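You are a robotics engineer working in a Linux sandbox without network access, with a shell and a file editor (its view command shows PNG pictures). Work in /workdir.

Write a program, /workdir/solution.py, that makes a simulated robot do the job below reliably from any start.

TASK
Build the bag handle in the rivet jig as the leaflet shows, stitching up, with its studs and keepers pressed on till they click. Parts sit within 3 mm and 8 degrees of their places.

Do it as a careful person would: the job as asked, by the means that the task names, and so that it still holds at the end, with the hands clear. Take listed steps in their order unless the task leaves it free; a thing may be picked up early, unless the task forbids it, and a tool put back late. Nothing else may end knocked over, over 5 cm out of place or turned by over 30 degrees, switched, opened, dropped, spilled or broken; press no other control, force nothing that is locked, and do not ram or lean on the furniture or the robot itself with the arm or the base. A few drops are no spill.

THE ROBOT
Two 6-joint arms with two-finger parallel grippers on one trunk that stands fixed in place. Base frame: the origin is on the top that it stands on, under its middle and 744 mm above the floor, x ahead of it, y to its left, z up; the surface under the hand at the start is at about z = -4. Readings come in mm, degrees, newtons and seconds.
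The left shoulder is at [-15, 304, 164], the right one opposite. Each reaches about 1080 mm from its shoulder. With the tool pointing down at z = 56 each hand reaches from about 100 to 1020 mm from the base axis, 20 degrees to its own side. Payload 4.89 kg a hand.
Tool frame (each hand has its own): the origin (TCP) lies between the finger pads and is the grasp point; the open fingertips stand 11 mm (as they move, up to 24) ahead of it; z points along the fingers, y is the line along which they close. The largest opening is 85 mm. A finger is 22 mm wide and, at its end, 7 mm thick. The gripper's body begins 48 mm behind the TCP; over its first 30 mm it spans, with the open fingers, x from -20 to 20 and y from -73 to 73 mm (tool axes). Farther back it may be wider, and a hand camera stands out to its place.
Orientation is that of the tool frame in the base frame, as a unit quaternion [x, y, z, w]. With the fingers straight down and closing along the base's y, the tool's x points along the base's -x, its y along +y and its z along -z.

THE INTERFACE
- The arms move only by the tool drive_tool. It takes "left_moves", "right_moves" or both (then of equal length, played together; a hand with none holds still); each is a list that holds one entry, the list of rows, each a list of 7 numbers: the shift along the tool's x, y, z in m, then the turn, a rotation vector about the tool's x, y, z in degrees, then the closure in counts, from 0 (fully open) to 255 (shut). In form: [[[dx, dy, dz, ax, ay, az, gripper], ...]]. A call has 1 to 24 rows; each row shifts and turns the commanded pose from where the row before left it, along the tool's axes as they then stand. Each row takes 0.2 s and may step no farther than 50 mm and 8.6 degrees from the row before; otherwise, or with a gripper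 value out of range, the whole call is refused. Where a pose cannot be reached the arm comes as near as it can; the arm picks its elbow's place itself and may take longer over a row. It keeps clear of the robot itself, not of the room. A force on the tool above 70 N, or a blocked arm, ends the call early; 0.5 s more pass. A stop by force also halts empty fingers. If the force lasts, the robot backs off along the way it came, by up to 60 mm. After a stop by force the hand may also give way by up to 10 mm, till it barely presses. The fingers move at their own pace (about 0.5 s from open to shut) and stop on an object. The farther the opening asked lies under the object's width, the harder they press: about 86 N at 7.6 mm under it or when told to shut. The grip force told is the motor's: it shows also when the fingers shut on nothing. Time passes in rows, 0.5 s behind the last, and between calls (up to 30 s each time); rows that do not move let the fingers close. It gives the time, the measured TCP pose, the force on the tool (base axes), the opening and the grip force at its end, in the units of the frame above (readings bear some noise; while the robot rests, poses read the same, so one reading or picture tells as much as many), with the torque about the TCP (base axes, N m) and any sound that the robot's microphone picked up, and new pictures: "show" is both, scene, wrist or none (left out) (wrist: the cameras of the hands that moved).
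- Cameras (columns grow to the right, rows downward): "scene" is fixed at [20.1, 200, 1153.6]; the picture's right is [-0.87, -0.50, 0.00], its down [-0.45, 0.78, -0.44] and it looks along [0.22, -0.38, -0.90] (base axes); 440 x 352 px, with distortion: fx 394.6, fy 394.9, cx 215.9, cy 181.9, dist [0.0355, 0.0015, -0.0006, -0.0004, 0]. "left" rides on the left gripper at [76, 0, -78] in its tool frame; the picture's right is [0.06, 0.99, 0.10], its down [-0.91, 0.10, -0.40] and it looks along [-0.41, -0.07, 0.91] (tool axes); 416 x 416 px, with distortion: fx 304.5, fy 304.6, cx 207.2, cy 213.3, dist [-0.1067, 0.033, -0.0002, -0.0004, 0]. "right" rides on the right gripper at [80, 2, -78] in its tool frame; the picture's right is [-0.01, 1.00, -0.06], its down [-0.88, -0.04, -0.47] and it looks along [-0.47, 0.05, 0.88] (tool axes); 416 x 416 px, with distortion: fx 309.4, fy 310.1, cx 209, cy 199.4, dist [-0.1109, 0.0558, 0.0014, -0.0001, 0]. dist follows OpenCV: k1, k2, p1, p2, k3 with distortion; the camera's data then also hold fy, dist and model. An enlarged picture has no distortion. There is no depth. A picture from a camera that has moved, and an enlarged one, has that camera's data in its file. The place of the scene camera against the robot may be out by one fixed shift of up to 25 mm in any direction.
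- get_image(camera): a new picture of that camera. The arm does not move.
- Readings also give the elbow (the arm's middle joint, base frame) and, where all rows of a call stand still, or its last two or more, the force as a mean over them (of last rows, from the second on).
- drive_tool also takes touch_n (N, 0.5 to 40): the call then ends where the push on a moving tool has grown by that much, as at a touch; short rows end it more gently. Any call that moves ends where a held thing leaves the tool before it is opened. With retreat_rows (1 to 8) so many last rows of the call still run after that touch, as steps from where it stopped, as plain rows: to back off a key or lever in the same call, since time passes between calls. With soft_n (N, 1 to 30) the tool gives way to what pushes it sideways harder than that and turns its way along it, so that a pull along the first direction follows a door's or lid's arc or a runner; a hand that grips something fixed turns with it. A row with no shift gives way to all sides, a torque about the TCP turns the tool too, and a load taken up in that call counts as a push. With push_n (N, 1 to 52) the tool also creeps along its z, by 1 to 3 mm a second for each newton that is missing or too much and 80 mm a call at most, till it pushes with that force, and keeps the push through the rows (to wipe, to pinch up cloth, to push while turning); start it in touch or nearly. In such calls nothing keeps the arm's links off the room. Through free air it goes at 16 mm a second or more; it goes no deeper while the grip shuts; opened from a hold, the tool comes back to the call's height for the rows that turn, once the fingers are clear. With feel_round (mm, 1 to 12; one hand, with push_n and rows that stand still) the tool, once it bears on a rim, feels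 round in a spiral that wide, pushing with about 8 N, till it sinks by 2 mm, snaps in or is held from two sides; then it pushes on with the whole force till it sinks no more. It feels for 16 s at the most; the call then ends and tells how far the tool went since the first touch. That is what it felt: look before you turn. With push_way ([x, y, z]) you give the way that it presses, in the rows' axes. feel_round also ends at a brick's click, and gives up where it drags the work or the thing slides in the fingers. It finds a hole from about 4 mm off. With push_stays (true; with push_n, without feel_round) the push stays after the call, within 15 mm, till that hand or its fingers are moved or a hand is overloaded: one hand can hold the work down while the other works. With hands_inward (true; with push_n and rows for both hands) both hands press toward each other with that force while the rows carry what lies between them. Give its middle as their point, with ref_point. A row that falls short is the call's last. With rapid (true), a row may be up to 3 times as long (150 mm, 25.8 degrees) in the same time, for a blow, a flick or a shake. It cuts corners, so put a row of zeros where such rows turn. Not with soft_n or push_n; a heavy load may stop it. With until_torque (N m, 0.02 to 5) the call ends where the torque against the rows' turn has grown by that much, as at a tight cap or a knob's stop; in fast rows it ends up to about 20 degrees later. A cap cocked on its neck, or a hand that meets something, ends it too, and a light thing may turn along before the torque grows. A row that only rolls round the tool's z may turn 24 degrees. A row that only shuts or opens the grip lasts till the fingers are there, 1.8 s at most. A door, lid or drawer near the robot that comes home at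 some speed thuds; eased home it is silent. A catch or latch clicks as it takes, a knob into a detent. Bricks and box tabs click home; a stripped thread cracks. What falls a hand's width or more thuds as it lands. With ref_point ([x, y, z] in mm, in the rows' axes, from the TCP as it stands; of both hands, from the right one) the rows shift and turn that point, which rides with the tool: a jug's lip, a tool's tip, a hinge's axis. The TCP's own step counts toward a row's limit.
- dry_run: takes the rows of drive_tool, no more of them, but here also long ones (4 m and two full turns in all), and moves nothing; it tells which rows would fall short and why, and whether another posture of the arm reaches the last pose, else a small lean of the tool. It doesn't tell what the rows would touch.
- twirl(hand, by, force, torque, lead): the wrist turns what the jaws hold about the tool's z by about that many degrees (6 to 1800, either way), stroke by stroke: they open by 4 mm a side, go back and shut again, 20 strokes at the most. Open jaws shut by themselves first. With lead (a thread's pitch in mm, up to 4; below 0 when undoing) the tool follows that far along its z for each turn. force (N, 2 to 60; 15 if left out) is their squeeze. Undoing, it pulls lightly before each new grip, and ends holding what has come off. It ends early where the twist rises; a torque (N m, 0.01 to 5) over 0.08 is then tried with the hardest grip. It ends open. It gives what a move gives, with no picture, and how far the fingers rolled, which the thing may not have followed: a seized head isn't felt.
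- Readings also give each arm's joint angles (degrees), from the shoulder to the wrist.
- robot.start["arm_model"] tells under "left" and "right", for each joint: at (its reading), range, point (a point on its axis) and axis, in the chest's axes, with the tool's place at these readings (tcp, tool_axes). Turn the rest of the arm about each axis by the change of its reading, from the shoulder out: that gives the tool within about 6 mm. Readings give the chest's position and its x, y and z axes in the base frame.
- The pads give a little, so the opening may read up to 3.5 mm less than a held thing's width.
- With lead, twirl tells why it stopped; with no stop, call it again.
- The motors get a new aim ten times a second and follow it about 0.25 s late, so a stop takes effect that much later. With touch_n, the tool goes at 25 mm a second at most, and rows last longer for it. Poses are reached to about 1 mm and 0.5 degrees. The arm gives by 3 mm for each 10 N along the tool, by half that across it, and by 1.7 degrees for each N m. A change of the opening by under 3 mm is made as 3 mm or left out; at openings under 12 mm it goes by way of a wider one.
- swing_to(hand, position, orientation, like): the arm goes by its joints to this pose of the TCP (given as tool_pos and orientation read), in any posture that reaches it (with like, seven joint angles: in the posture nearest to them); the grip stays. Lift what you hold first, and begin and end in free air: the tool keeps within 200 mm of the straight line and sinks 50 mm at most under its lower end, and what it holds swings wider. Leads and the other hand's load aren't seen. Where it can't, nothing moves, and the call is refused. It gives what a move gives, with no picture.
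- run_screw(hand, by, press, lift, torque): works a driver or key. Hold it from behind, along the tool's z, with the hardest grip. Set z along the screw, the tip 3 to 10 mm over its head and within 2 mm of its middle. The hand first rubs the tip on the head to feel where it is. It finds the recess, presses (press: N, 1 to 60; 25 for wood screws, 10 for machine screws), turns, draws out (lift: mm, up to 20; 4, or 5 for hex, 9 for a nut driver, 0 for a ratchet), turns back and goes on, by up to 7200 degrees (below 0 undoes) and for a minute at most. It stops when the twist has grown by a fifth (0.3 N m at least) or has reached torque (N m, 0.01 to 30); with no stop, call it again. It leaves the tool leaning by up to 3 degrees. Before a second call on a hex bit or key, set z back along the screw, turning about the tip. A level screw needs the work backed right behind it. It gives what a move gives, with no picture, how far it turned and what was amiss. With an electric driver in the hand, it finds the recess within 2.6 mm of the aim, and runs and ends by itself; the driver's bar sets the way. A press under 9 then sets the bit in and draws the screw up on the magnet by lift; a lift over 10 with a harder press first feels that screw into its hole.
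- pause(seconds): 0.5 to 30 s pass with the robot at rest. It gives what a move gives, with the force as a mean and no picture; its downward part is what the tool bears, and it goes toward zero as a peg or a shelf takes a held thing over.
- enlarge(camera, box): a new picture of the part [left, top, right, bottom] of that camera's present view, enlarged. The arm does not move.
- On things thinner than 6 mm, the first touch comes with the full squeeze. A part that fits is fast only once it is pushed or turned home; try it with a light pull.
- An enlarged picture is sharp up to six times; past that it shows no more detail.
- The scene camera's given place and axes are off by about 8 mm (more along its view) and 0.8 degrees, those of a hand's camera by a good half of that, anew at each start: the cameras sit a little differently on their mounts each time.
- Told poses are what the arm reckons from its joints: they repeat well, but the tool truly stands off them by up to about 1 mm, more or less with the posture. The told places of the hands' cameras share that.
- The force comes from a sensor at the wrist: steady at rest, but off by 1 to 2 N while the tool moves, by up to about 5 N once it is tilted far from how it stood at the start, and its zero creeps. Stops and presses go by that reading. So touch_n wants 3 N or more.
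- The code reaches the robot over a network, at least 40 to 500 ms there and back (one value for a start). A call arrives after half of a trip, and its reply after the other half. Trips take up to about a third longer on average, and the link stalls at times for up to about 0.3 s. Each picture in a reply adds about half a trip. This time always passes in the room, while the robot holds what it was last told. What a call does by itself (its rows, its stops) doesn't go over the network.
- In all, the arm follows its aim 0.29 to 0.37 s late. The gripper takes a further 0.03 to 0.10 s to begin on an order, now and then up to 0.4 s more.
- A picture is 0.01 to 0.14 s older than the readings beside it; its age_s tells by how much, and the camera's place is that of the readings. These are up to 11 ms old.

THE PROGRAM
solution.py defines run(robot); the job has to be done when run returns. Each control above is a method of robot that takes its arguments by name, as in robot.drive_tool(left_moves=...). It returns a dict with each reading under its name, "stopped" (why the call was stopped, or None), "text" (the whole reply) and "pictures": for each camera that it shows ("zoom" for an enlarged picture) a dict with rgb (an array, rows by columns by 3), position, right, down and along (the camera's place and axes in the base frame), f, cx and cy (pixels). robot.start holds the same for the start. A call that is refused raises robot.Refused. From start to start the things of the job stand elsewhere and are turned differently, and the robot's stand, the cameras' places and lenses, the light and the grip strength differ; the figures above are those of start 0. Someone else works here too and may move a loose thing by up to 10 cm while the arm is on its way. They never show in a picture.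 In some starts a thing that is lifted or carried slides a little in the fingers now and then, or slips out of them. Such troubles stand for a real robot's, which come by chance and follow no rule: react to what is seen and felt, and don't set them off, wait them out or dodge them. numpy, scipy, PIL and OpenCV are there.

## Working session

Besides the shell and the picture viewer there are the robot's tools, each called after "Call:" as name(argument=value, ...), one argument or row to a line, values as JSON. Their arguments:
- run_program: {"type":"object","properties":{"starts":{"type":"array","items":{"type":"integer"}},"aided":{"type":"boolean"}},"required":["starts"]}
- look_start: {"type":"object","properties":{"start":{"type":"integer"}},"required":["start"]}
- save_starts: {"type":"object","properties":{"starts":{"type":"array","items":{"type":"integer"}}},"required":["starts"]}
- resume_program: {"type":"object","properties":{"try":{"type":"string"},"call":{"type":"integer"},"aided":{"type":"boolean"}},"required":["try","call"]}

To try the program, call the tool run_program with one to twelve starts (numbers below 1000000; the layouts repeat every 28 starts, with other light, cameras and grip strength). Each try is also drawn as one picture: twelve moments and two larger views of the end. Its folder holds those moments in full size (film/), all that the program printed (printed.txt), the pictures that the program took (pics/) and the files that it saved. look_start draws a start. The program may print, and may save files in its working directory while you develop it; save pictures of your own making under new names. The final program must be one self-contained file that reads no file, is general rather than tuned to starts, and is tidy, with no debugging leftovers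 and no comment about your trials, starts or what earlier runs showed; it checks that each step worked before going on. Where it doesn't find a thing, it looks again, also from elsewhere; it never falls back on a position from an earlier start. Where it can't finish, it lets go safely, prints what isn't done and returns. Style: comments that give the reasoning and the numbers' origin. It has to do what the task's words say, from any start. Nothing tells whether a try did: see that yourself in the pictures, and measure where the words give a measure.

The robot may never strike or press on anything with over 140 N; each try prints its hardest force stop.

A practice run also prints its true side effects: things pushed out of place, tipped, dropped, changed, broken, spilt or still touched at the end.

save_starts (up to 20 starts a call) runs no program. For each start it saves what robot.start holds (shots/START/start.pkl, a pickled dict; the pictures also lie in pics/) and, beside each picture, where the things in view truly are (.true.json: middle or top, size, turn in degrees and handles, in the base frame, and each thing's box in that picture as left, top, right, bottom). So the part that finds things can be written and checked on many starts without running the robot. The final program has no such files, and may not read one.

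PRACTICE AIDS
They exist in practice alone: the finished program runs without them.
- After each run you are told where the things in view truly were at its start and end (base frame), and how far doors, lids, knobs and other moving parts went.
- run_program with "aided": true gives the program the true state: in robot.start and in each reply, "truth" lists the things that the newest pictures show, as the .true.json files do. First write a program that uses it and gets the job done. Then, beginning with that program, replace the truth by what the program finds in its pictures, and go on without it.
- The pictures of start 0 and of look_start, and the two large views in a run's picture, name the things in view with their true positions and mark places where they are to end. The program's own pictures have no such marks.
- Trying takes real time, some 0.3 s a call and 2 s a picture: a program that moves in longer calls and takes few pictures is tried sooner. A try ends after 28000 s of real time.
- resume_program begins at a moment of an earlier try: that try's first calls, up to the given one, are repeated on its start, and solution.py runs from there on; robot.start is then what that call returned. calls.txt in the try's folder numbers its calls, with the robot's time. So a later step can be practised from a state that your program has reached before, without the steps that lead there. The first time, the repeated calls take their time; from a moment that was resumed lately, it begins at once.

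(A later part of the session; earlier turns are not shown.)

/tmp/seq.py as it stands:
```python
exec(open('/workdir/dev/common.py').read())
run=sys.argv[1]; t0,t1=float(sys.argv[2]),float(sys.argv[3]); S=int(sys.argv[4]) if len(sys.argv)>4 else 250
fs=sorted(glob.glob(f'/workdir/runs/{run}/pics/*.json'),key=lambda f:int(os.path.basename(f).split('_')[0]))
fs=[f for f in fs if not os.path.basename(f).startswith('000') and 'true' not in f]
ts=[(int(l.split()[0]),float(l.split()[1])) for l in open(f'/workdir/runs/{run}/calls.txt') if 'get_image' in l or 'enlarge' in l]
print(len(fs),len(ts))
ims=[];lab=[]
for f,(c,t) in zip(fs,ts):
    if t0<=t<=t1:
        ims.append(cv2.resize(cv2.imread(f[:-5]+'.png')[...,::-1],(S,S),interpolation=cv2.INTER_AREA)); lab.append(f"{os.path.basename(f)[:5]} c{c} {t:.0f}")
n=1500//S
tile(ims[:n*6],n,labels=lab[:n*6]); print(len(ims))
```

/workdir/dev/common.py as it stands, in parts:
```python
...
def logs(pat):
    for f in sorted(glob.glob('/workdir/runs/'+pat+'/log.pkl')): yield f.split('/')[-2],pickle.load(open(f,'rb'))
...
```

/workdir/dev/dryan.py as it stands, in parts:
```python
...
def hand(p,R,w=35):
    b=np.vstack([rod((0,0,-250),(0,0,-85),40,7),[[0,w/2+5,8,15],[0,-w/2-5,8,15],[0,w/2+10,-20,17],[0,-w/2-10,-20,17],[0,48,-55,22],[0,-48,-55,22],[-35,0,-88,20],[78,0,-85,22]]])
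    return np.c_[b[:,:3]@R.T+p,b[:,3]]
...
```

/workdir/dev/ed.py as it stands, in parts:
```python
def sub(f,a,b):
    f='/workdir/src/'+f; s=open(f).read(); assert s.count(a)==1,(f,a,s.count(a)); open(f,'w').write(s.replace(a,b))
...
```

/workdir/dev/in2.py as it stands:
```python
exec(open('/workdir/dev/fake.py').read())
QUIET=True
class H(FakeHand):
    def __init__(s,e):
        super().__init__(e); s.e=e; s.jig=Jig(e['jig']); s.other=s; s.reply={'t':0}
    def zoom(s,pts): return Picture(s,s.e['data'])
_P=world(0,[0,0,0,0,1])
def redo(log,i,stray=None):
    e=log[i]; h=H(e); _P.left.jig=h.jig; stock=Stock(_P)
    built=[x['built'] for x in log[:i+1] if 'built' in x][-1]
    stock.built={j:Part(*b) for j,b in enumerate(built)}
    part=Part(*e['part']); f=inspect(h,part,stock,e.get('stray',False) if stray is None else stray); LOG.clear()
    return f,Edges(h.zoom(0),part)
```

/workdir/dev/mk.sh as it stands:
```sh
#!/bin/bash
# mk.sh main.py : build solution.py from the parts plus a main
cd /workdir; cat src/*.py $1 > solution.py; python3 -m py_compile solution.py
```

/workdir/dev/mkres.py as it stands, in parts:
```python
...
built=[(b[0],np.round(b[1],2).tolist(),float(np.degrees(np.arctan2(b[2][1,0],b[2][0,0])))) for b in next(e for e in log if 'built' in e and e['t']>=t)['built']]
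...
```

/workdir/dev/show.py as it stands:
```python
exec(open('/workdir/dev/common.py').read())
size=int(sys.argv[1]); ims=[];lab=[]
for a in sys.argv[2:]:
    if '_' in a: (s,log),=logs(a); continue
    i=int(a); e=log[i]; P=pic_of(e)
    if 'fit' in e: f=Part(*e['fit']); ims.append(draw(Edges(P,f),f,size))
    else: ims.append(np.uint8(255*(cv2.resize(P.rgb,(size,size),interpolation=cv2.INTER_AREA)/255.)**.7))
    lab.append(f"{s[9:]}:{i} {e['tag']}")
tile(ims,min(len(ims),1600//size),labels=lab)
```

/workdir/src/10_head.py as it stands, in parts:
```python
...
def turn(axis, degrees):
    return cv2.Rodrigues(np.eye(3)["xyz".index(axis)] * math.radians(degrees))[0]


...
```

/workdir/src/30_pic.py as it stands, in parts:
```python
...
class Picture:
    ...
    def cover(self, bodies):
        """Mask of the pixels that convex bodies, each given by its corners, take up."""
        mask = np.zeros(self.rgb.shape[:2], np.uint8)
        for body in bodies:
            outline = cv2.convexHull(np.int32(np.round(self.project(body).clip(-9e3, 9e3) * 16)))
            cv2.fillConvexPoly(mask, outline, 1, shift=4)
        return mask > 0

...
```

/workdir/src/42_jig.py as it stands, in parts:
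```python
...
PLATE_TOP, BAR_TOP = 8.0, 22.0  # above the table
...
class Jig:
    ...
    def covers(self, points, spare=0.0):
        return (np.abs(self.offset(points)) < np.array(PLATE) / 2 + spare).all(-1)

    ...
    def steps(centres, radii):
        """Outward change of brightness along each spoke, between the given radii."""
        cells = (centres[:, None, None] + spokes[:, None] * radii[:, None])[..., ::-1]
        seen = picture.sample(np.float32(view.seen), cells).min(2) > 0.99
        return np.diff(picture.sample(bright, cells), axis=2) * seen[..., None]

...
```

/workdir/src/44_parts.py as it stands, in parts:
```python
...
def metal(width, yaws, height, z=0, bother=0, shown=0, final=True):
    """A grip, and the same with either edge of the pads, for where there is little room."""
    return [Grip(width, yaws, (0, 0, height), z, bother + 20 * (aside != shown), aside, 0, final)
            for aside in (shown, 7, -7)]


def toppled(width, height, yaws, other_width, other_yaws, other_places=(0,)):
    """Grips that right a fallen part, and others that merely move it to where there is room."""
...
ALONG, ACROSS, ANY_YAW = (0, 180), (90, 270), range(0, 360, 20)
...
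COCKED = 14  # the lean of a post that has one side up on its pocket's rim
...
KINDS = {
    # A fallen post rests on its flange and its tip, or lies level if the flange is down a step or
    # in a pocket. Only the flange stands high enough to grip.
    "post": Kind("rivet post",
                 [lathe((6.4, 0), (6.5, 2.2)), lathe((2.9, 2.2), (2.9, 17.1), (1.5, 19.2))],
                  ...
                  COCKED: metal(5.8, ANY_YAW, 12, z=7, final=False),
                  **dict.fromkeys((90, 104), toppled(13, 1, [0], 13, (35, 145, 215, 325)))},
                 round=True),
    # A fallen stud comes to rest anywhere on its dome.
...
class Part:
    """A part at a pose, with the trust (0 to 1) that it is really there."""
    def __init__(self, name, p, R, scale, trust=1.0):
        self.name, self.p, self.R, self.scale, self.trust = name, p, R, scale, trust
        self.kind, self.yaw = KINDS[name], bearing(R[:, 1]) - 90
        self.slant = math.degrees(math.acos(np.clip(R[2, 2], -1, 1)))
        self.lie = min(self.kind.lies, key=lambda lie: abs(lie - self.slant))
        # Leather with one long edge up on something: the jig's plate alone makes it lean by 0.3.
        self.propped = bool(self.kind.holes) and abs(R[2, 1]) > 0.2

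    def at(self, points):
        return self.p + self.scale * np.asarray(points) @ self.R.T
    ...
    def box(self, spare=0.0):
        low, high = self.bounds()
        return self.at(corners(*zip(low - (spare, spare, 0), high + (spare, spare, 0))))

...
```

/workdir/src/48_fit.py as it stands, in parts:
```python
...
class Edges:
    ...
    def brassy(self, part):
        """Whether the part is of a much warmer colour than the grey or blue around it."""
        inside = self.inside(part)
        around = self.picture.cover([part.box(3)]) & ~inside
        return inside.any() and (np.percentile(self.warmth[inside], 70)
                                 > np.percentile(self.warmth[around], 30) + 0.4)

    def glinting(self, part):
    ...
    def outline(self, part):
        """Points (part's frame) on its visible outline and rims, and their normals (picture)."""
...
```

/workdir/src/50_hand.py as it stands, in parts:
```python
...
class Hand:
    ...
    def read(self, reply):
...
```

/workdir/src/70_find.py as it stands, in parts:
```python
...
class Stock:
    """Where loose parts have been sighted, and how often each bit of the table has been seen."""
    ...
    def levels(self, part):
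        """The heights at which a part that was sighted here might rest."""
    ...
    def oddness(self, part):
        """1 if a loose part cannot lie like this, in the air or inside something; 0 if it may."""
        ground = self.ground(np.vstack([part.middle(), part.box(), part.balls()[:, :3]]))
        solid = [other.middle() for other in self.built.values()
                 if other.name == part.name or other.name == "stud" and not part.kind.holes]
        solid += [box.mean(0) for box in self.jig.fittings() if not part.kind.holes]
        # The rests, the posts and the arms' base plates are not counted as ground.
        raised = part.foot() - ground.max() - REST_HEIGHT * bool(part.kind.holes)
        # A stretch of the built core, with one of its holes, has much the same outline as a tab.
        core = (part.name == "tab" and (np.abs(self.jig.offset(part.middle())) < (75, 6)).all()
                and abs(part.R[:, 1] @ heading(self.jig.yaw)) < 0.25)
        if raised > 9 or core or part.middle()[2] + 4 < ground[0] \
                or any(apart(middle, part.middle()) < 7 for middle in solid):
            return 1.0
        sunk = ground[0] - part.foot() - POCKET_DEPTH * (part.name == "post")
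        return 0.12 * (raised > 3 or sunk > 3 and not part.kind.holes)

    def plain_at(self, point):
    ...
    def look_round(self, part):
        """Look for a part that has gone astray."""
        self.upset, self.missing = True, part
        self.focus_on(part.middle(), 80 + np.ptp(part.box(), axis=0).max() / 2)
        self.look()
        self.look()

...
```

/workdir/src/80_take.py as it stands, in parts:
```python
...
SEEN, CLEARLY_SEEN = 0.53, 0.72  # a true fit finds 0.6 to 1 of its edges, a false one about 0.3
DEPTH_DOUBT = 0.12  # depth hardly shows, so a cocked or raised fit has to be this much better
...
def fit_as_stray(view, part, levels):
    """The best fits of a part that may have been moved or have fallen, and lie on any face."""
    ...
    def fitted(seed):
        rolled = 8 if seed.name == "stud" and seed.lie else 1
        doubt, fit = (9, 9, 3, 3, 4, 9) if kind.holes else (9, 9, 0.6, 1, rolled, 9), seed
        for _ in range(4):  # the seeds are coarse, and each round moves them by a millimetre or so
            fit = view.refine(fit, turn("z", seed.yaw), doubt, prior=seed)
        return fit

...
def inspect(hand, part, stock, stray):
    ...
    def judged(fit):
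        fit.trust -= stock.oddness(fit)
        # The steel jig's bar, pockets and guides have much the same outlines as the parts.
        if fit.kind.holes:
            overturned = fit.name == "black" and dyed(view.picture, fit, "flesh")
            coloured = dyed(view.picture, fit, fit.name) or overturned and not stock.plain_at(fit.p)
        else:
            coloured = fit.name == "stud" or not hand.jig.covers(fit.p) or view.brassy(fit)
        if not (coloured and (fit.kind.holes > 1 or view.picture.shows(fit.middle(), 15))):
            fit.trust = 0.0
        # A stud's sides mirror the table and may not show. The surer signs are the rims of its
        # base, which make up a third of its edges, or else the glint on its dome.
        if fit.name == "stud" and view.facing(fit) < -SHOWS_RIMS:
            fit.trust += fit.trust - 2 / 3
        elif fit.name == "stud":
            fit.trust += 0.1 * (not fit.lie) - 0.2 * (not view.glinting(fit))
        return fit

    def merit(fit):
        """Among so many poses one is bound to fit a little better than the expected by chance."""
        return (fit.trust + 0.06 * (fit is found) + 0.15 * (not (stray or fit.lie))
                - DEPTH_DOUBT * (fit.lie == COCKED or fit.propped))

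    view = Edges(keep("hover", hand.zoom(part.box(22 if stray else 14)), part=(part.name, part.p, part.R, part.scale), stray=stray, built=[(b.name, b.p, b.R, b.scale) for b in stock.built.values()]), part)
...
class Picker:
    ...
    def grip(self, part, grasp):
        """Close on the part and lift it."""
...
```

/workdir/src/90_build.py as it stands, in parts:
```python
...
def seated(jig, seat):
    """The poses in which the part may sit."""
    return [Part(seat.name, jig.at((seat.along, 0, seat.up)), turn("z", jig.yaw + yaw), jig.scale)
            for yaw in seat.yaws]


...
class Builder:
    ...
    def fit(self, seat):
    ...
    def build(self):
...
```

```bash
cd /workdir && cat > /tmp/e.py <<'E'
exec(open('/workdir/dev/ed.py').read())
sub('48_fit.py','''        """Whether the part is of a much warmer colour than the grey or blue around it."""
        inside = self.inside(part)
        around = self.picture.cover([part.box(3)]) & ~inside
        return inside.any() and (np.percentile(self.warmth[inside], 70)
                                 > np.percentile(self.warmth[around], 30) + 0.4)
''','''        """Whether the part is of a much warmer colour than what is around it."""
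        inside = self.inside(part)
        around = self.picture.cover([part.box(3)]) & ~inside
        # Brass is warmer than wood by 0.5 or more, and steel than the jig's blue by up to 0.4.
        margin = 0.4 if self.picture.hand.jig.covers(part.p) else 0.25
        return inside.any() and (np.percentile(self.warmth[inside], 70)
                                 > np.percentile(self.warmth[around], 30) + margin)
''')
sub('80_take.py','''        # The steel jig's bar, pockets and guides have much the same outlines as the parts.
''','''        # The jig's bar, pockets and guides, and other parts, may have much the same outline.
''')
sub('80_take.py','''fit.name == "stud" or not hand.jig.covers(fit.p) or view.brassy(fit)''','''fit.name == "stud" or view.brassy(fit)''')
sub('80_take.py','''(fit.lie == COCKED or fit.propped))''','''(fit.lie == COCKED or fit.propped or fit.perched))''')
sub('80_take.py','''        rolled = 8 if seed.name == "stud" and seed.lie else 1
''','''        rolled = 8 if seed.name == "stud" and seed.lie else 3 if seed.perched else 1
''')
sub('44_parts.py','''    # A fallen post rests on its flange and its tip, or lies level if the flange is down a step or
    # in a pocket. Only the flange stands high enough to grip.
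''','''    # A fallen post rests on its flange and its tip (104), with its flange in a pocket (90), or with
    # one end up on the edge of the jig's plate. Only the flange stands high enough to grip.
''')
sub('44_parts.py','''                  **dict.fromkeys((90, 104), toppled(13, 1, [0], 13, (35, 145, 215, 325)))},
''','''                  **dict.fromkeys((70, 90, 104), toppled(13, 1, [0], 13, (35, 145, 215, 325))),
                  **dict.fromkeys((122, 135, 148), metal(13, ALONG, 1, PLATE_TOP + 1, final=False))},
''')
sub('44_parts.py','''        self.propped = bool(self.kind.holes) and abs(R[2, 1]) > 0.2
''','''        self.propped = bool(self.kind.holes) and abs(R[2, 1]) > 0.2
        self.perched = name == "post" and self.lie not in (0, COCKED, 90, 104)
''')
sub('70_find.py','''        return 0.12 * (raised > 3 or sunk > 3 and not part.kind.holes)
''','''        return 0.12 * (raised > (-3 if part.perched else 3) or sunk > 3 and not part.kind.holes)
''')
E
python3 /tmp/e.py; dev/mk.sh dev/main_c.py; cat dev/main_c.py; sed -n 236,246p runs/064_start291/calls.txt
```

```text
_run = run
def _stop(self):
    for hand in self.picker.place.hands:
        keep("survey", hand.snap(), built=[])
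Builder.build = _stop
def run(robot):
    global QUIET
    QUIET = True
    try:
        _run(robot)
    finally:
        pickle.dump(LOG, open('log.pkl', 'wb')); pickle.dump(TRACE, open('trace.pkl', 'wb')); open('notes.txt', 'w').write('\n'.join(NOTES) + '\n')
236 387.3 s drive_tool
237 387.5 s dry_run
238 388.8 s drive_tool
239 389.1 s enlarge
240 390.2 s dry_run
241 393.7 s drive_tool
242 393.9 s enlarge
243 396.5 s dry_run
244 398.4 s drive_tool
245 398.5 s enlarge
246 401.1 s dry_run
```

Call:
run_program(
  starts=[291,285],
)

```text
start 291: the program ran to its end; ended at 108 s after 81 calls; force stops 0; side effects: none; picture: runs/065_start291/film.png
truly, at the start (base frame, mm): beige lining strip middle [244.0, 264.0, 15.0], turned 163.0 degrees; red core strip middle [291.0, 384.0, 15.0], turned 139.0 degrees; stitched black top strip middle [267.0, 321.0, 15.0], turned -22.0 degrees; brown ring tab middle [187.0, -417.0, 16.0], turned -92.0 degrees; brown ring tab middle [249.0, -433.0, 16.0], turned -94.0 degrees; brass rivet post middle [121.0, -149.0, 6.0], turned 62.0 degrees; brass rivet post middle [359.0, -242.0, 6.0], turned -162.0 degrees; brass rivet post middle [343.0, -120.0, 6.0], turned 164.0 degrees; brass rivet post middle [424.0, -112.0, 6.0], turned 51.0 degrees; brass rivet post middle [177.0, -13.0, 6.0], turned -125.0 degrees; brass keeper middle [380.0, -322.0, 2.0], turned 71.0 degrees; brass keeper middle [443.0, -450.0, 2.0], turned 151.0 degrees; silver dome stud middle [370.0, -163.0, 3.0], turned -95.0 degrees; silver dome stud middle [342.0, -38.0, 3.0], turned -76.0 degrees; silver dome stud middle [354.0, -398.0, 3.0], turned -145.0 degrees; silver dome stud middle [197.0, -318.0, 3.0], turned 68.0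 degrees
truly, at the end (base frame, mm): beige lining strip middle [244.0, 264.0, 15.0], turned 163.0 degrees; red core strip middle [291.0, 384.0, 15.0], turned 139.0 degrees; stitched black top strip middle [267.0, 321.0, 15.0], turned -22.0 degrees; brown ring tab middle [187.0, -417.0, 16.0], turned -92.0 degrees; brown ring tab middle [249.0, -433.0, 16.0], turned -94.0 degrees; brass rivet post middle [121.0, -149.0, 6.0], turned 62.0 degrees; brass rivet post middle [359.0, -242.0, 6.0], turned -162.0 degrees; brass rivet post middle [343.0, -120.0, 6.0], turned 164.0 degrees; brass rivet post middle [424.0, -112.0, 6.0], turned 51.0 degrees; brass rivet post middle [177.0, -13.0, 6.0], turned -125.0 degrees; brass keeper middle [380.0, -322.0, 2.0], turned 71.0 degrees; brass keeper middle [443.0, -450.0, 2.0], turned 151.0 degrees; silver dome stud middle [370.0, -163.0, 3.0], turned -95.0 degrees; silver dome stud middle [342.0, -38.0, 3.0], turned -76.0 degrees; silver dome stud middle [354.0, -398.0, 3.0], turned -145.0 degrees; silver dome stud middle [197.0, -318.0, 3.0], turned 68.0 degrees
The handle is built; all studs and keepers have clicked.

start 285: the program ran to its end; ended at 97 s after 80 calls; force stops 0; side effects: none; picture: runs/065_start285/film.png
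truly, at the start (base frame, mm): stitched black top strip middle [373.0, 496.0, 19.0], turned 31.0 degrees; red core strip middle [358.0, 553.0, 19.0], turned -161.0 degrees; beige lining strip middle [397.0, 437.0, 19.0], turned 26.0 degrees; brown ring tab middle [229.0, -189.0, 18.0], turned -111.0 degrees; brown ring tab middle [287.0, -228.0, 18.0], turned -99.0 degrees; brass rivet post middle [437.0, 8.0, 9.0], turned 117.0 degrees; brass rivet post middle [376.0, 42.0, 9.0], turned 160.0 degrees; brass rivet post middle [425.0, -153.0, 9.0], turned -34.0 degrees; brass keeper middle [447.0, -109.0, 5.0], turned -14.0 degrees; brass keeper middle [493.0, -224.0, 5.0], turned -131.0 degrees; silver dome stud middle [388.0, -108.0, 6.0], turned -90.0 degrees; silver dome stud middle [424.0, 79.0, 6.0], turned -63.0 degrees; silver dome stud middle [301.0, -376.0, 6.0], turned -149.0 degrees; silver dome stud middle [419.0, -304.0, 6.0], turned -129.0 degrees; silver dome stud middle [354.0, 111.0, 6.0], turned 97.0 degrees; leaflet middle [636.0, 183.0, 131.0], turned -80.0 degrees
truly, at the end (base frame, mm): stitched black top strip middle [373.0, 496.0, 19.0], turned 31.0 degrees; red core strip middle [358.0, 553.0, 19.0], turned -161.0 degrees; beige lining strip middle [397.0, 437.0, 19.0], turned 26.0 degrees; brown ring tab middle [229.0, -189.0, 18.0], turned -111.0 degrees; brown ring tab middle [287.0, -228.0, 18.0], turned -99.0 degrees; brass rivet post middle [425.0, -153.0, 9.0], turned -34.0 degrees; brass keeper middle [447.0, -109.0, 5.0], turned -14.0 degrees; brass keeper middle [493.0, -224.0, 5.0], turned -131.0 degrees; silver dome stud middle [388.0, -108.0, 6.0], turned -90.0 degrees; silver dome stud middle [424.0, 79.0, 6.0], turned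 -63.0 degrees; silver dome stud middle [301.0, -376.0, 6.0], turned -149.0 degrees; silver dome stud middle [419.0, -304.0, 6.0], turned -129.0 degrees; silver dome stud middle [354.0, 111.0, 6.0], turned 97.0 degrees; leather rest middle [376.0, 497.0, 8.0], turned -68.0 degrees; tab rest middle [258.0, -197.0, 8.0], turned -111.0 degrees; leaflet middle [636.0, 183.0, 131.0], turned -80.0 degrees
The handle is built; all studs and keepers have clicked.
```

```bash
cd /workdir && cat > dev/x_291.py <<'E'
def go(builder):
    s = builder.stock
    ends = [seated(s.jig, builder.steps[i])[0] for i in (0, 4)]
    lost = 0 if ends[0].p[1] > ends[1].p[1] else 4
    for i, seat in enumerate(builder.steps[:5]):
        if i != lost:
            s.built[seat] = seated(s.jig, seat)[0]
    post = seated(s.jig, builder.steps[4 - lost])[0]
    builder.picker.vacated = [Part("post", np.array([x, y, s.jig.table]), turn("z", 0), s.jig.scale) for x, y in ((359, -242), (424, -112), (177, -13))]
    s.look_round(post)
    builder.steps = builder.steps[:5]
    s.survey = lambda kit: None
    builder.build()
E
python3 dev/mkres.py 065_start291 60 dev/x_291.py && dev/mk.sh dev/main_r.py
```

```text
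call 48 built 0
```

Call:
resume_program(
  try="064_start291",
  call=239,
)

```text
start 291: the program ran to its end; ended at 802 s after 175 calls; force stops 0; side effects: none; picture: runs/066_start291/film.png
truly, at the start (base frame, mm): beige lining strip middle [244.0, 264.0, 15.0], turned 163.0 degrees; red core strip middle [291.0, 384.0, 15.0], turned 139.0 degrees; stitched black top strip middle [267.0, 321.0, 15.0], turned -22.0 degrees; brown ring tab middle [187.0, -417.0, 16.0], turned -92.0 degrees; brown ring tab middle [249.0, -433.0, 16.0], turned -94.0 degrees; brass rivet post middle [121.0, -149.0, 6.0], turned 62.0 degrees; brass rivet post middle [359.0, -242.0, 6.0], turned -162.0 degrees; brass rivet post middle [343.0, -120.0, 6.0], turned 164.0 degrees; brass rivet post middle [424.0, -112.0, 6.0], turned 51.0 degrees; brass rivet post middle [177.0, -13.0, 6.0], turned -125.0 degrees; brass keeper middle [380.0, -322.0, 2.0], turned 71.0 degrees; brass keeper middle [443.0, -450.0, 2.0], turned 151.0 degrees; silver dome stud middle [370.0, -163.0, 3.0], turned -95.0 degrees; silver dome stud middle [342.0, -38.0, 3.0], turned -76.0 degrees; silver dome stud middle [354.0, -398.0, 3.0], turned -145.0 degrees; silver dome stud middle [197.0, -318.0, 3.0], turned 68.0 degrees
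truly, at the end (base frame, mm): beige lining strip middle [244.0, 264.0, 15.0], turned 163.0 degrees; red core strip middle [291.0, 384.0, 15.0], turned 139.0 degrees; stitched black top strip middle [267.0, 321.0, 15.0], turned -22.0 degrees; brown ring tab middle [187.0, -417.0, 16.0], turned -92.0 degrees; brown ring tab middle [249.0, -433.0, 16.0], turned -94.0 degrees; brass rivet post middle [277.0, -7.0, 26.0], turned 70.0 degrees; brass rivet post middle [314.0, -207.0, 5.0], turned -11.0 degrees; brass rivet post middle [265.0, -189.0, 26.0], turned -144.0 degrees; brass rivet post middle [273.0, -65.0, 26.0], turned 51.0 degrees; brass rivet post middle [269.0, -122.0, 26.0], turned -113.0 degrees; brass keeper middle [380.0, -322.0, 2.0], turned 71.0 degrees; brass keeper middle [443.0, -450.0, 2.0], turned 151.0 degrees; silver dome stud middle [370.0, -163.0, 3.0], turned -95.0 degrees; silver dome stud middle [342.0, -38.0, 3.0], turned -76.0 degrees; silver dome stud middle [354.0, -398.0, 3.0], turned -145.0 degrees; silver dome stud middle [197.0, -318.0, 3.0], turned 68.0 degrees
FAILED no rivet post was found within reach
```

```bash
cd /workdir && head -60 runs/066_start291/notes.txt | cut -c1-170; python3 /tmp/seq.py 064_start285 395 800 187
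```

```text
rests [25, 0, 60, -60, 100, -100, 140, -140]
rests [25, 0, 60, -60, 100, -100, -140]
view 0 right [ 335.72 -246.41  179.68] 1104 t 395.0
view 1 right [ 239.73 -216.66  209.98] 1029 t 398.8
hover post 0.96 [ 314.85 -205.42   -2.56] right 0 5.8 4 (180, -24, 0) t 402.2
inspect 2 post [ 308.41 -204.93   12.56] [-6.43  0.49 15.12] yaw 169.69 slant 136.63 trust 0.52 0.76 stray
hover post 0.76 [ 308.41 -204.93   12.56] right 0 13 0 (0, -8, 0) t 407.2
inspect 3 post [ 310.35 -205.47    5.4 ] [ 1.94 -0.54 -7.17] yaw 5.57 slant 0.34 trust 0.62 0.68 stray
hover post 0.68 [ 310.35 -205.47    5.4 ] right 0 5.8 4 (0, 0, 0) t 412.1
inspect 4 post [ 310.81 -205.29    5.41] [0.46 0.18 0.01] yaw -0.0 slant 0.34 trust 0.49 0.49 stray
view 5 right [322.64   8.64 261.62] 939 t 420.2
hover post 0.45 [ 315.96 -207.88   -2.56] right 0 5.8 4 (180, 0, 0) t 424.9
inspect 6 post [ 314.38 -204.31   -2.53] [-1.57  3.57  0.03] yaw 0.0 slant 0.0 trust 0.46 0.46 stray
view 7 right [ 473.85 -316.46  324.92] 821 t 433.0
hover post 0.66 [ 393.05 -327.59   -2.56] right 0 5.8 4 (280, 0, 0) t 437.0
inspect 8 post [ 394.49 -329.23    4.72] [ 1.44 -1.64  7.28] yaw 15.63 slant 103.94 trust 0.27 0.52 stray
hover post 0.41 [ 370.11 -163.33   -2.56] left 0 5.8 4 (60, 0, 0) t 445.4
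inspect 9 post [ 371.34 -161.1    -2.57] [ 1.24  2.23 -0.01] yaw 0.0 slant 0.0 trust 0.0 0.0 stray
view 10 right [289.32 174.18 332.94] 683 t 458.3
hover post 0.34 [341.46 -37.63  -2.56] right 0 5.8 4 (120, 0, 0) t 463.3
inspect 11 post [344.3  -36.31  -2.53] [2.85 1.32 0.02] yaw 0.0 slant 0.0 trust 0.0 0.0 stray
hover post 0.33 [203.92 -33.66  -2.56] right 0 5.8 4 (140, 0, 0) t 469.0
inspect 12 post [208.08 -32.22  -2.63] [ 4.16  1.44 -0.07] yaw 0.0 slant 0.0 trust 0.0 0.0 stray
hover post 0.33 [ 196.93 -318.65   -2.56] left 0 5.8 4 (160, 0, 0) t 487.1
inspect 13 post [ 197.35 -321.18   -2.56] [ 0.42 -2.53 -0.  ] yaw 0.0 slant 0.0 trust 0.0 0.0 stray
view 14 right [ 300.48 -656.61  320.68] 585 t 503.9
hover post 0.29 [ 353.07 -397.24   -2.56] left 0 5.8 4 (120, 0, 0) t 512.7
inspect 15 post [ 354.72 -400.9    -2.55] [ 1.65 -3.65  0.01] yaw 0.0 slant 0.0 trust 0.0 0.0 stray
view 16 right [384.42 163.82 302.58] 456 t 532.1
hover post 0.51 [380.78 233.51  -2.56] right 0 5.8 4 (160, 0, 0) t 536.9
inspect 17 post [379.12 235.8   -2.56] [-1.66  2.29 -0.  ] yaw 0.0 slant 0.0 trust 0.0 0.0 stray
view 18 left [316.24 545.15 293.41] 362 t 548.4
hover post 0.34 [236.63 645.2   -2.56] left 0 5.8 4 (180, 8, 0) t 553.7
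inspect 19 post [221.24 666.59  -2.55] [-15.39  21.39   0.  ] yaw -0.02 slant 0.13 trust 0.0 0.17 stray
hover post 0.22 [473.63 590.45  -2.56] left 0 5.8 4 (140, 8, 0) t 566.5
inspect 20 post [486.44 584.14   4.83] [12.81 -6.32  7.39] yaw 170.42 slant 103.82 trust 0.0 0.43 stray
view 21 left [122.62 245.19 322.76] 312 t 577.5
hover post 0.39 [317.49 335.47  -2.56] left 0 5.8 4 (0, 0, 0) t 587.9
inspect 22 post [314.16 312.66   4.45] [ -3.33 -22.81   7.01] yaw -80.89 slant 88.84 trust 0.0 0.6 stray
hover post 0.6 [314.16 312.66   4.45] left 0 13 0 (0, -40, 0) t 596.1
inspect 23 post [316.99 309.44   4.45] [ 2.83 -3.21 -0.  ] yaw 0.48 slant 88.85 trust 0.28 0.28 stray
view 24 left [ 78.5  -29.51 295.38] 169 t 609.0
hover post 0.18 [ 446.3  -743.     -2.56] right 0 5.8 4 (40, 16, 0) t 614.4
inspect 25 post [ 464.56 -727.27    4.75] [18.26 15.73  7.31] yaw -79.35 slant 104.11 trust 0.0 0.17 stray
hover post 0.36 [294.46 245.29  -2.56] left 0 5.8 4 (100, 0, 0) t 621.3
inspect 26 post [298.26 247.52  -2.56] [ 3.8   2.23 -0.  ] yaw 0.0 slant 0.0 trust 0.0 0.0 stray
hover post 0.35 [298.58 289.16  -2.56] left 0 5.8 7 (100, -16, 0) t 627.5
inspect 27 post [308.4  286.77   4.22] [ 9.82 -2.4   6.78] yaw -8.4 slant 90.05 trust 0.0 0.28 stray
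hover post 0.17 [204.54 -33.54  -2.56] right 0 5.8 4 (260, 0, 0) t 639.8
inspect 28 post [205.15 -34.57  -2.57] [ 0.61 -1.03 -0.01] yaw -0.0 slant 0.0 trust 0.0 0.0 stray
hover post 0.34 [215.62 318.99  -2.56] right 0 5.8 -7 (240, 8, 0) t 654.3
inspect 29 post [237.43 331.87   4.22] [21.81 12.88  6.78] yaw -22.19 slant 90.21 trust 0.0 0.35 stray
view 30 right [ 353.87 -478.72  292.15] 105 t 675.7
  dry 20 left hand would fall short: row 19, 20 (row 19: the arm would meet the robot's body; short by 14.0 mm and 2.0 degrees; no clear posture reaches the la
  no way left [ 220.92 -453.28   80.45] dry run
  dry 20 left hand would fall short: row 19, 20 (row 19: the arm would meet the robot's body; short by 16.0 mm and 2.0 degrees; no clear posture reaches the la
  no way left [ 218.1  -452.25   80.45] dry run
  dry 20 left hand would fall short: row 19, 20 (row 19: the arm would meet the robot's body; short by 16.0 mm and 2.0 degrees; no clear posture reaches the la
  no way left [ 220.68 -454.64   80.45] dry run
  dry 20 left hand would fall short: row 19, 20 (row 19: the arm would meet the robot's body; short by 23.0 mm and 3.0 degrees; no clear posture reaches the la
128 128
36
```

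```bash
cd /workdir && cp out/a.png out/b.png && python3 dev/show.py 370 066_start291 2 3 4 6 8 22 23
```

```text
(no output)
```

View /workdir/out/a.png

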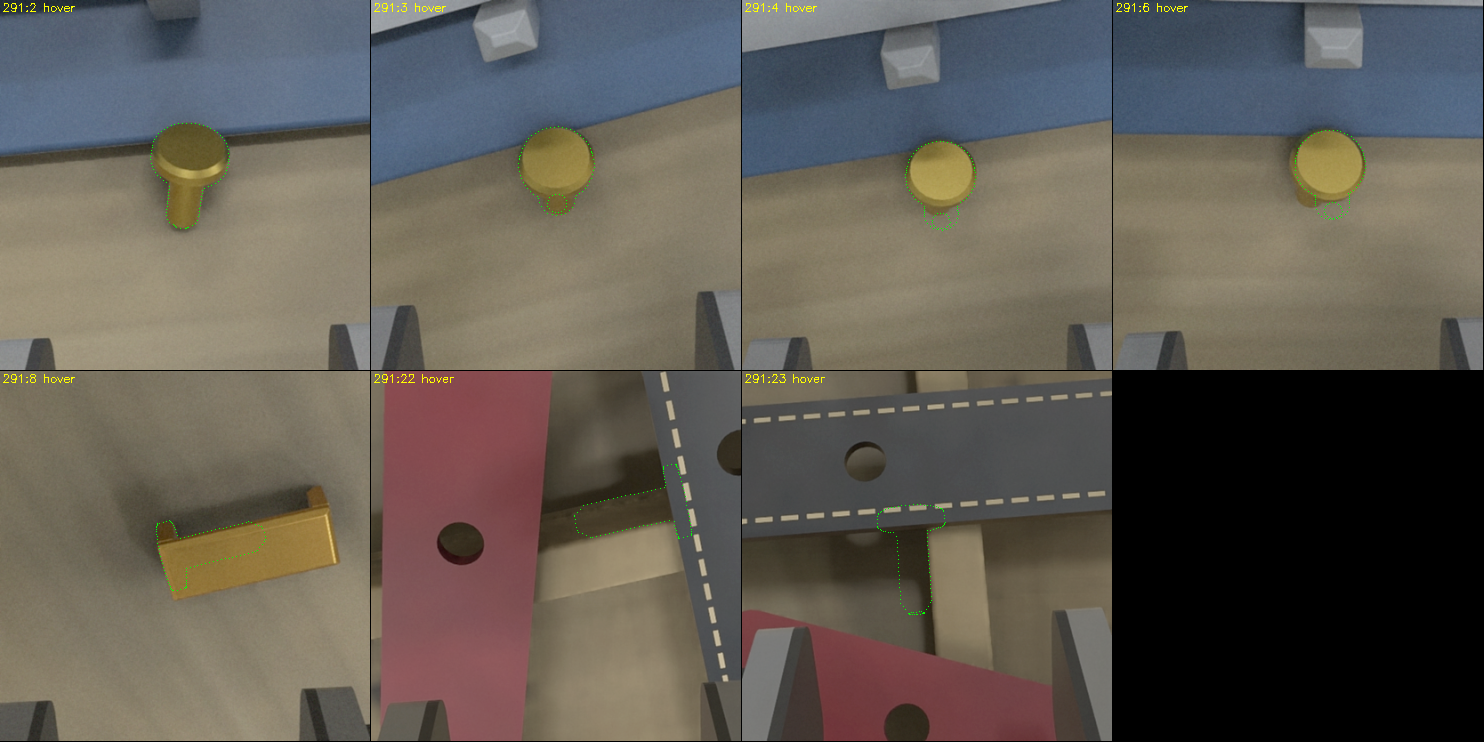

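View /workdir/out/b.png

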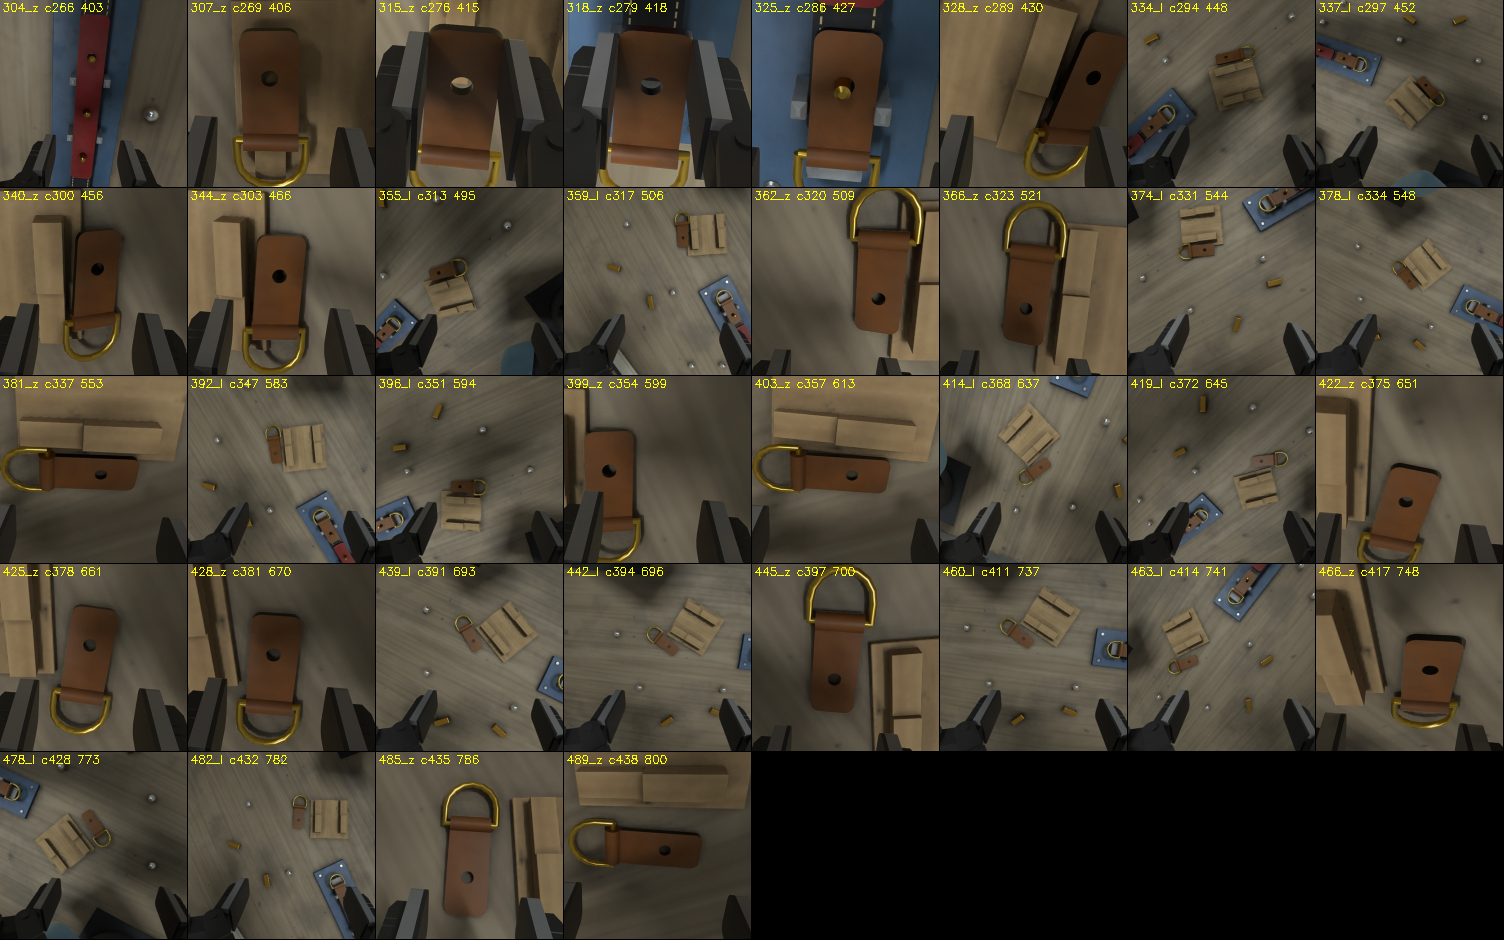

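```bash
cd /workdir && cat > /tmp/e.py <<'E'
exec(open('/workdir/dev/ed.py').read())
sub('44_parts.py','''metal(13, ALONG, 1, PLATE_TOP + 1, final=False))},''','''metal(13, [180], 1, z=9, final=False))},''')
sub('44_parts.py','''    # one end up on the edge of the jig's plate. Only the flange stands high enough to grip.
''','''    # one end up on the edge of the jig's plate. Only the flange stands high enough to grip; when it
    # is the upper end, the camera has to be on the other side to see the shank.
''')
sub('80_take.py','''        return (fit.trust + 0.06 * (fit is found) + 0.15 * (not (stray or fit.lie))
                - DEPTH_DOUBT * (fit.lie == COCKED or fit.propped or fit.perched))
''','''        leaning = fit.lie == COCKED or fit.propped or fit.perched and found.trust > SEEN
        return (fit.trust + 0.06 * (fit is found) + 0.15 * (not (stray or fit.lie))
                - DEPTH_DOUBT * leaning)
''')
E
python3 /tmp/e.py; cat > /tmp/r2.py <<'E'
exec(open('/workdir/dev/in2.py').read())
log=next(logs('066_start291'))[1]
for i in (2,3,4,6,8,22):
    t=time.time(); f,E=redo(log,i); print(i,f.p,round(f.yaw),round(f.slant),round(f.trust,2),round(time.time()-t,1))
    part=Part(*log[i]['part']); st=Stock(_P)
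    if i in (4,6): print(sorted([(round(float(x.trust),2),round(x.slant),round(x.yaw),st.oddness(x)) for x in fit_as_stray(E,part,st.levels(part))])[-8:])
log=next(logs('056_start268'))[1]; f,E=redo(log,38); print(f.slant,f.trust)
E
python3 /tmp/r2.py
```

```text
2 [ 308.3  -204.74   11.89] -18 136 0.88 2.9
3 [ 310.48 -205.52    4.96] -13 0 0.64 3.0
4 [ 308.09 -204.51   12.2 ] -18 136 0.66 2.9
[(0.52, 14, -226, np.float64(0.0)), (0.58, 14, -192, np.float64(0.0)), (0.59, 124, -21, np.float64(0.0)), (0.6, 14, -232, np.float64(0.0)), (0.62, 14, -180, np.float64(0.0)), (0.63, 124, -16, np.float64(0.0)), (0.64, 136, -17, np.float64(0.0)), (0.66, 136, -18, np.float64(0.0))]
6 [ 307.5  -204.56   12.22] -17 134 0.69 2.9
[(0.56, 138, 1, np.float64(0.0)), (0.57, 14, -131, np.float64(0.0)), (0.57, 123, -11, np.float64(0.0)), (0.59, 14, -142, np.float64(0.0)), (0.59, 14, -122, np.float64(0.0)), (0.62, 15, -131, np.float64(0.0)), (0.63, 13, -139, np.float64(0.0)), (0.69, 134, -17, np.float64(0.0))]
8 [ 394.61 -329.05    4.27] -205 104 0.52 2.9
22 [314.16 312.66   4.45] 67 89 0.6 2.9
119.82547029768709 0.7804878048780488
```

```bash
cd /workdir && cat > /tmp/e.py <<'E'
exec(open('/workdir/dev/ed.py').read())
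sub('80_take.py','''        leaning = fit.lie == COCKED or fit.propped or fit.perched and found.trust > SEEN
        return (fit.trust + 0.06 * (fit is found) + 0.15 * (not (stray or fit.lie))
                - DEPTH_DOUBT * leaning)
''','''        bonus = 0.06 * (fit is found) + 0.15 * (not (stray or fit.lie))
        leaning = fit.lie == COCKED or fit.propped or fit.perched
        return fit.trust > SEEN, fit.trust + bonus - DEPTH_DOUBT * leaning
''')
sub('70_find.py','''        return 0.12 * (raised > (-3 if part.perched else 3) or sunk > 3 and not part.kind.holes)
''','''        unsupported = raised > (3 - PLATE_TOP if part.perched else 3)
        return 0.12 * (unsupported or sunk > 3 and not part.kind.holes)
''')
E
python3 /tmp/e.py; python3 /tmp/r2.py | grep -v '^\['; dev/mk.sh dev/main_r.py
```

```text
2 [ 308.3  -204.74   11.89] -18 136 0.88 2.7
3 [ 310.48 -205.52    4.96] -13 0 0.64 2.7
4 [ 308.09 -204.51   12.2 ] -18 136 0.66 2.7
6 [ 307.5  -204.56   12.22] -17 134 0.69 2.7
8 [ 394.61 -329.05    4.27] -205 104 0.52 2.7
22 [314.16 312.66   4.45] 67 89 0.6 2.7
116.47542988878608 0.7663636363636364
```

Call:
resume_program(
  try="064_start291",
  call=239,
)

```text
start 291: the program ran to its end; ended at 536 s after 84 calls; force stops 0; side effects: none; picture: runs/067_start291/film.png
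truly, at the start (base frame, mm): beige lining strip middle [244.0, 264.0, 15.0], turned 163.0 degrees; red core strip middle [291.0, 384.0, 15.0], turned 139.0 degrees; stitched black top strip middle [267.0, 321.0, 15.0], turned -22.0 degrees; brown ring tab middle [187.0, -417.0, 16.0], turned -92.0 degrees; brown ring tab middle [249.0, -433.0, 16.0], turned -94.0 degrees; brass rivet post middle [121.0, -149.0, 6.0], turned 62.0 degrees; brass rivet post middle [359.0, -242.0, 6.0], turned -162.0 degrees; brass rivet post middle [343.0, -120.0, 6.0], turned 164.0 degrees; brass rivet post middle [424.0, -112.0, 6.0], turned 51.0 degrees; brass rivet post middle [177.0, -13.0, 6.0], turned -125.0 degrees; brass keeper middle [380.0, -322.0, 2.0], turned 71.0 degrees; brass keeper middle [443.0, -450.0, 2.0], turned 151.0 degrees; silver dome stud middle [370.0, -163.0, 3.0], turned -95.0 degrees; silver dome stud middle [342.0, -38.0, 3.0], turned -76.0 degrees; silver dome stud middle [354.0, -398.0, 3.0], turned -145.0 degrees; silver dome stud middle [197.0, -318.0, 3.0], turned 68.0 degrees
truly, at the end (base frame, mm): beige lining strip middle [244.0, 264.0, 15.0], turned 163.0 degrees; red core strip middle [291.0, 384.0, 15.0], turned 139.0 degrees; stitched black top strip middle [267.0, 321.0, 15.0], turned -22.0 degrees; brown ring tab middle [187.0, -417.0, 16.0], turned -92.0 degrees; brass rivet post middle [277.0, -7.0, 26.0], turned 70.0 degrees; brass rivet post middle [281.0, 61.0, 26.0], turned -60.0 degrees; brass rivet post middle [273.0, -65.0, 26.0], turned 51.0 degrees; brass rivet post middle [269.0, -122.0, 26.0], turned -113.0 degrees; brass keeper middle [380.0, -322.0, 2.0], turned 71.0 degrees; brass keeper middle [443.0, -450.0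, 2.0], turned 151.0 degrees; silver dome stud middle [370.0, -163.0, 3.0], turned -95.0 degrees; silver dome stud middle [342.0, -38.0, 3.0], turned -76.0 degrees; silver dome stud middle [354.0, -398.0, 3.0], turned -145.0 degrees; silver dome stud middle [197.0, -318.0, 3.0], turned 68.0 degrees; silver dome stud middle [204.0, -34.0, 3.0], turned -172.0 degrees; leather rest middle [267.0, 321.0, 5.0], turned -112.0 degrees
Trying again: the rivet post slipped out of the fingers.
done 536
```

```bash
cd /workdir && head -60 runs/067_start291/notes.txt | cut -c1-170
```

```text
rests [25, 0, 60, -60, 100, -100, 140, -140]
rests [25, 0, 60, -60, 100, -100, -140]
view 0 right [ 335.9  -246.46  179.83] 1106 t 395.0
view 1 right [ 239.91 -216.55  210.13] 1027 t 398.7
hover post 0.92 [ 314.91 -204.83   -2.56] right 0 5.8 4 (180, -24, 0) t 402.1
inspect 2 post [ 308.43 -204.58   12.57] [-6.48  0.25 15.13] yaw 161.3 slant 136.69 trust 0.51 0.76 stray
hover post 0.76 [ 308.43 -204.58   12.57] right 0 13 0 (180, 8, 0) t 412.5
inspect 3 post [ 308.89 -204.66   12.55] [ 0.46 -0.08 -0.02] yaw 1.26 slant 136.69 trust 0.81 0.81 stray
  grip [-0.61 -0.6  -0.64] w 0.03 18.7 [-0.1  0.8  0.3]
   >> 427.1 stopped in row 8 (right hand): the held thing left the tool
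MISHAP the rivet post slipped out of the fingers [ 421.4 -109.8   87.7] 427.1
view 4 right [ 539.4  -110.58  189.16] 1144 t 435.7
view 5 right [ 301.46 -204.52  189.18] 1041 t 439.1
hover post 1.0 [ 418.77 -107.75   12.83] right 0 13 0 (180, 0, 0) t 443.0
inspect 6 post [ 449.32 -123.85    4.5 ] [ 30.55 -16.1   -8.33] yaw -165.89 slant 103.94 trust 0.0 0.87 stray
hover post 0.87 [ 449.32 -123.85    4.5 ] right 0 13 0 (0, -50, 0) t 449.0
inspect 7 post [ 449.26 -123.61    4.46] [-0.06  0.24 -0.05] yaw 0.09 slant 103.94 trust 0.71 0.71 stray
  grip [-0.09  0.34 -0.48] w 0.03 18.2 [1.4 0.7 1. ]
   >> 471.5 stopped in row 21 (right hand): touch
set down post [ 424.62 -113.89    7.66] 13.86 471.5
hover post 1.0 [ 424.64 -113.91   -0.93] right 0 5.8 0 (20, 0, 0) t 478.4
inspect 8 post [ 424.33 -112.48   -2.65] [-0.3   1.43 -1.72] yaw -0.01 slant 0.41 trust 0.58 0.94 stray
  grip [-0.14 -0.22  0.58] w 0.3 37.1 [-0.5  0.3  0. ]
   >> 496.5 stopped in row 21 (right hand): touch
set down post [ 423.48 -111.49   -2.85] 0.59 496.5
hover post 1.0 [ 423.56 -111.55   -2.56] right 0 5.8 4 (0, 0, 0) t 501.6
inspect 9 post [ 423.57 -111.17   -2.62] [ 0.01  0.38 -0.06] yaw 0.0 slant 0.0 trust 0.91 0.91 stray
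  grip [-0.19  0.03  0.1 ] w 0.3 37.3 [-0.2  0.3  0.2]
held 10 [ 3.93 -0.07 28.33] [-0.06 -0.    0.21] [-0.03 -0.15 -0.  ] trust 0.74 0.74 w 6.4
carry post 120.0 yaw -140.31 cost 27.91 27.91
held 11 [ 4.38  0.08 28.65] [0.45 0.14 0.32] [-0.02 -0.18 -0.  ] trust 0.74 0.74 w 6.4
PLACE post [-0.1   0.28  0.01] [-0.2 -0.2  2.6]
   >> 531.7 the right tool went since the first touch: [0.6, -1.2, -0.5] | stopped in row 1 (right hand): it sank and bears again, or is held from two sides
  felt [ 0.5  -1.12 -0.59] [-0.1  2.5  0.9]
check 12 post [-0.02 -0.35  0.59] turn 0.38 0.38 trust 0.8
```

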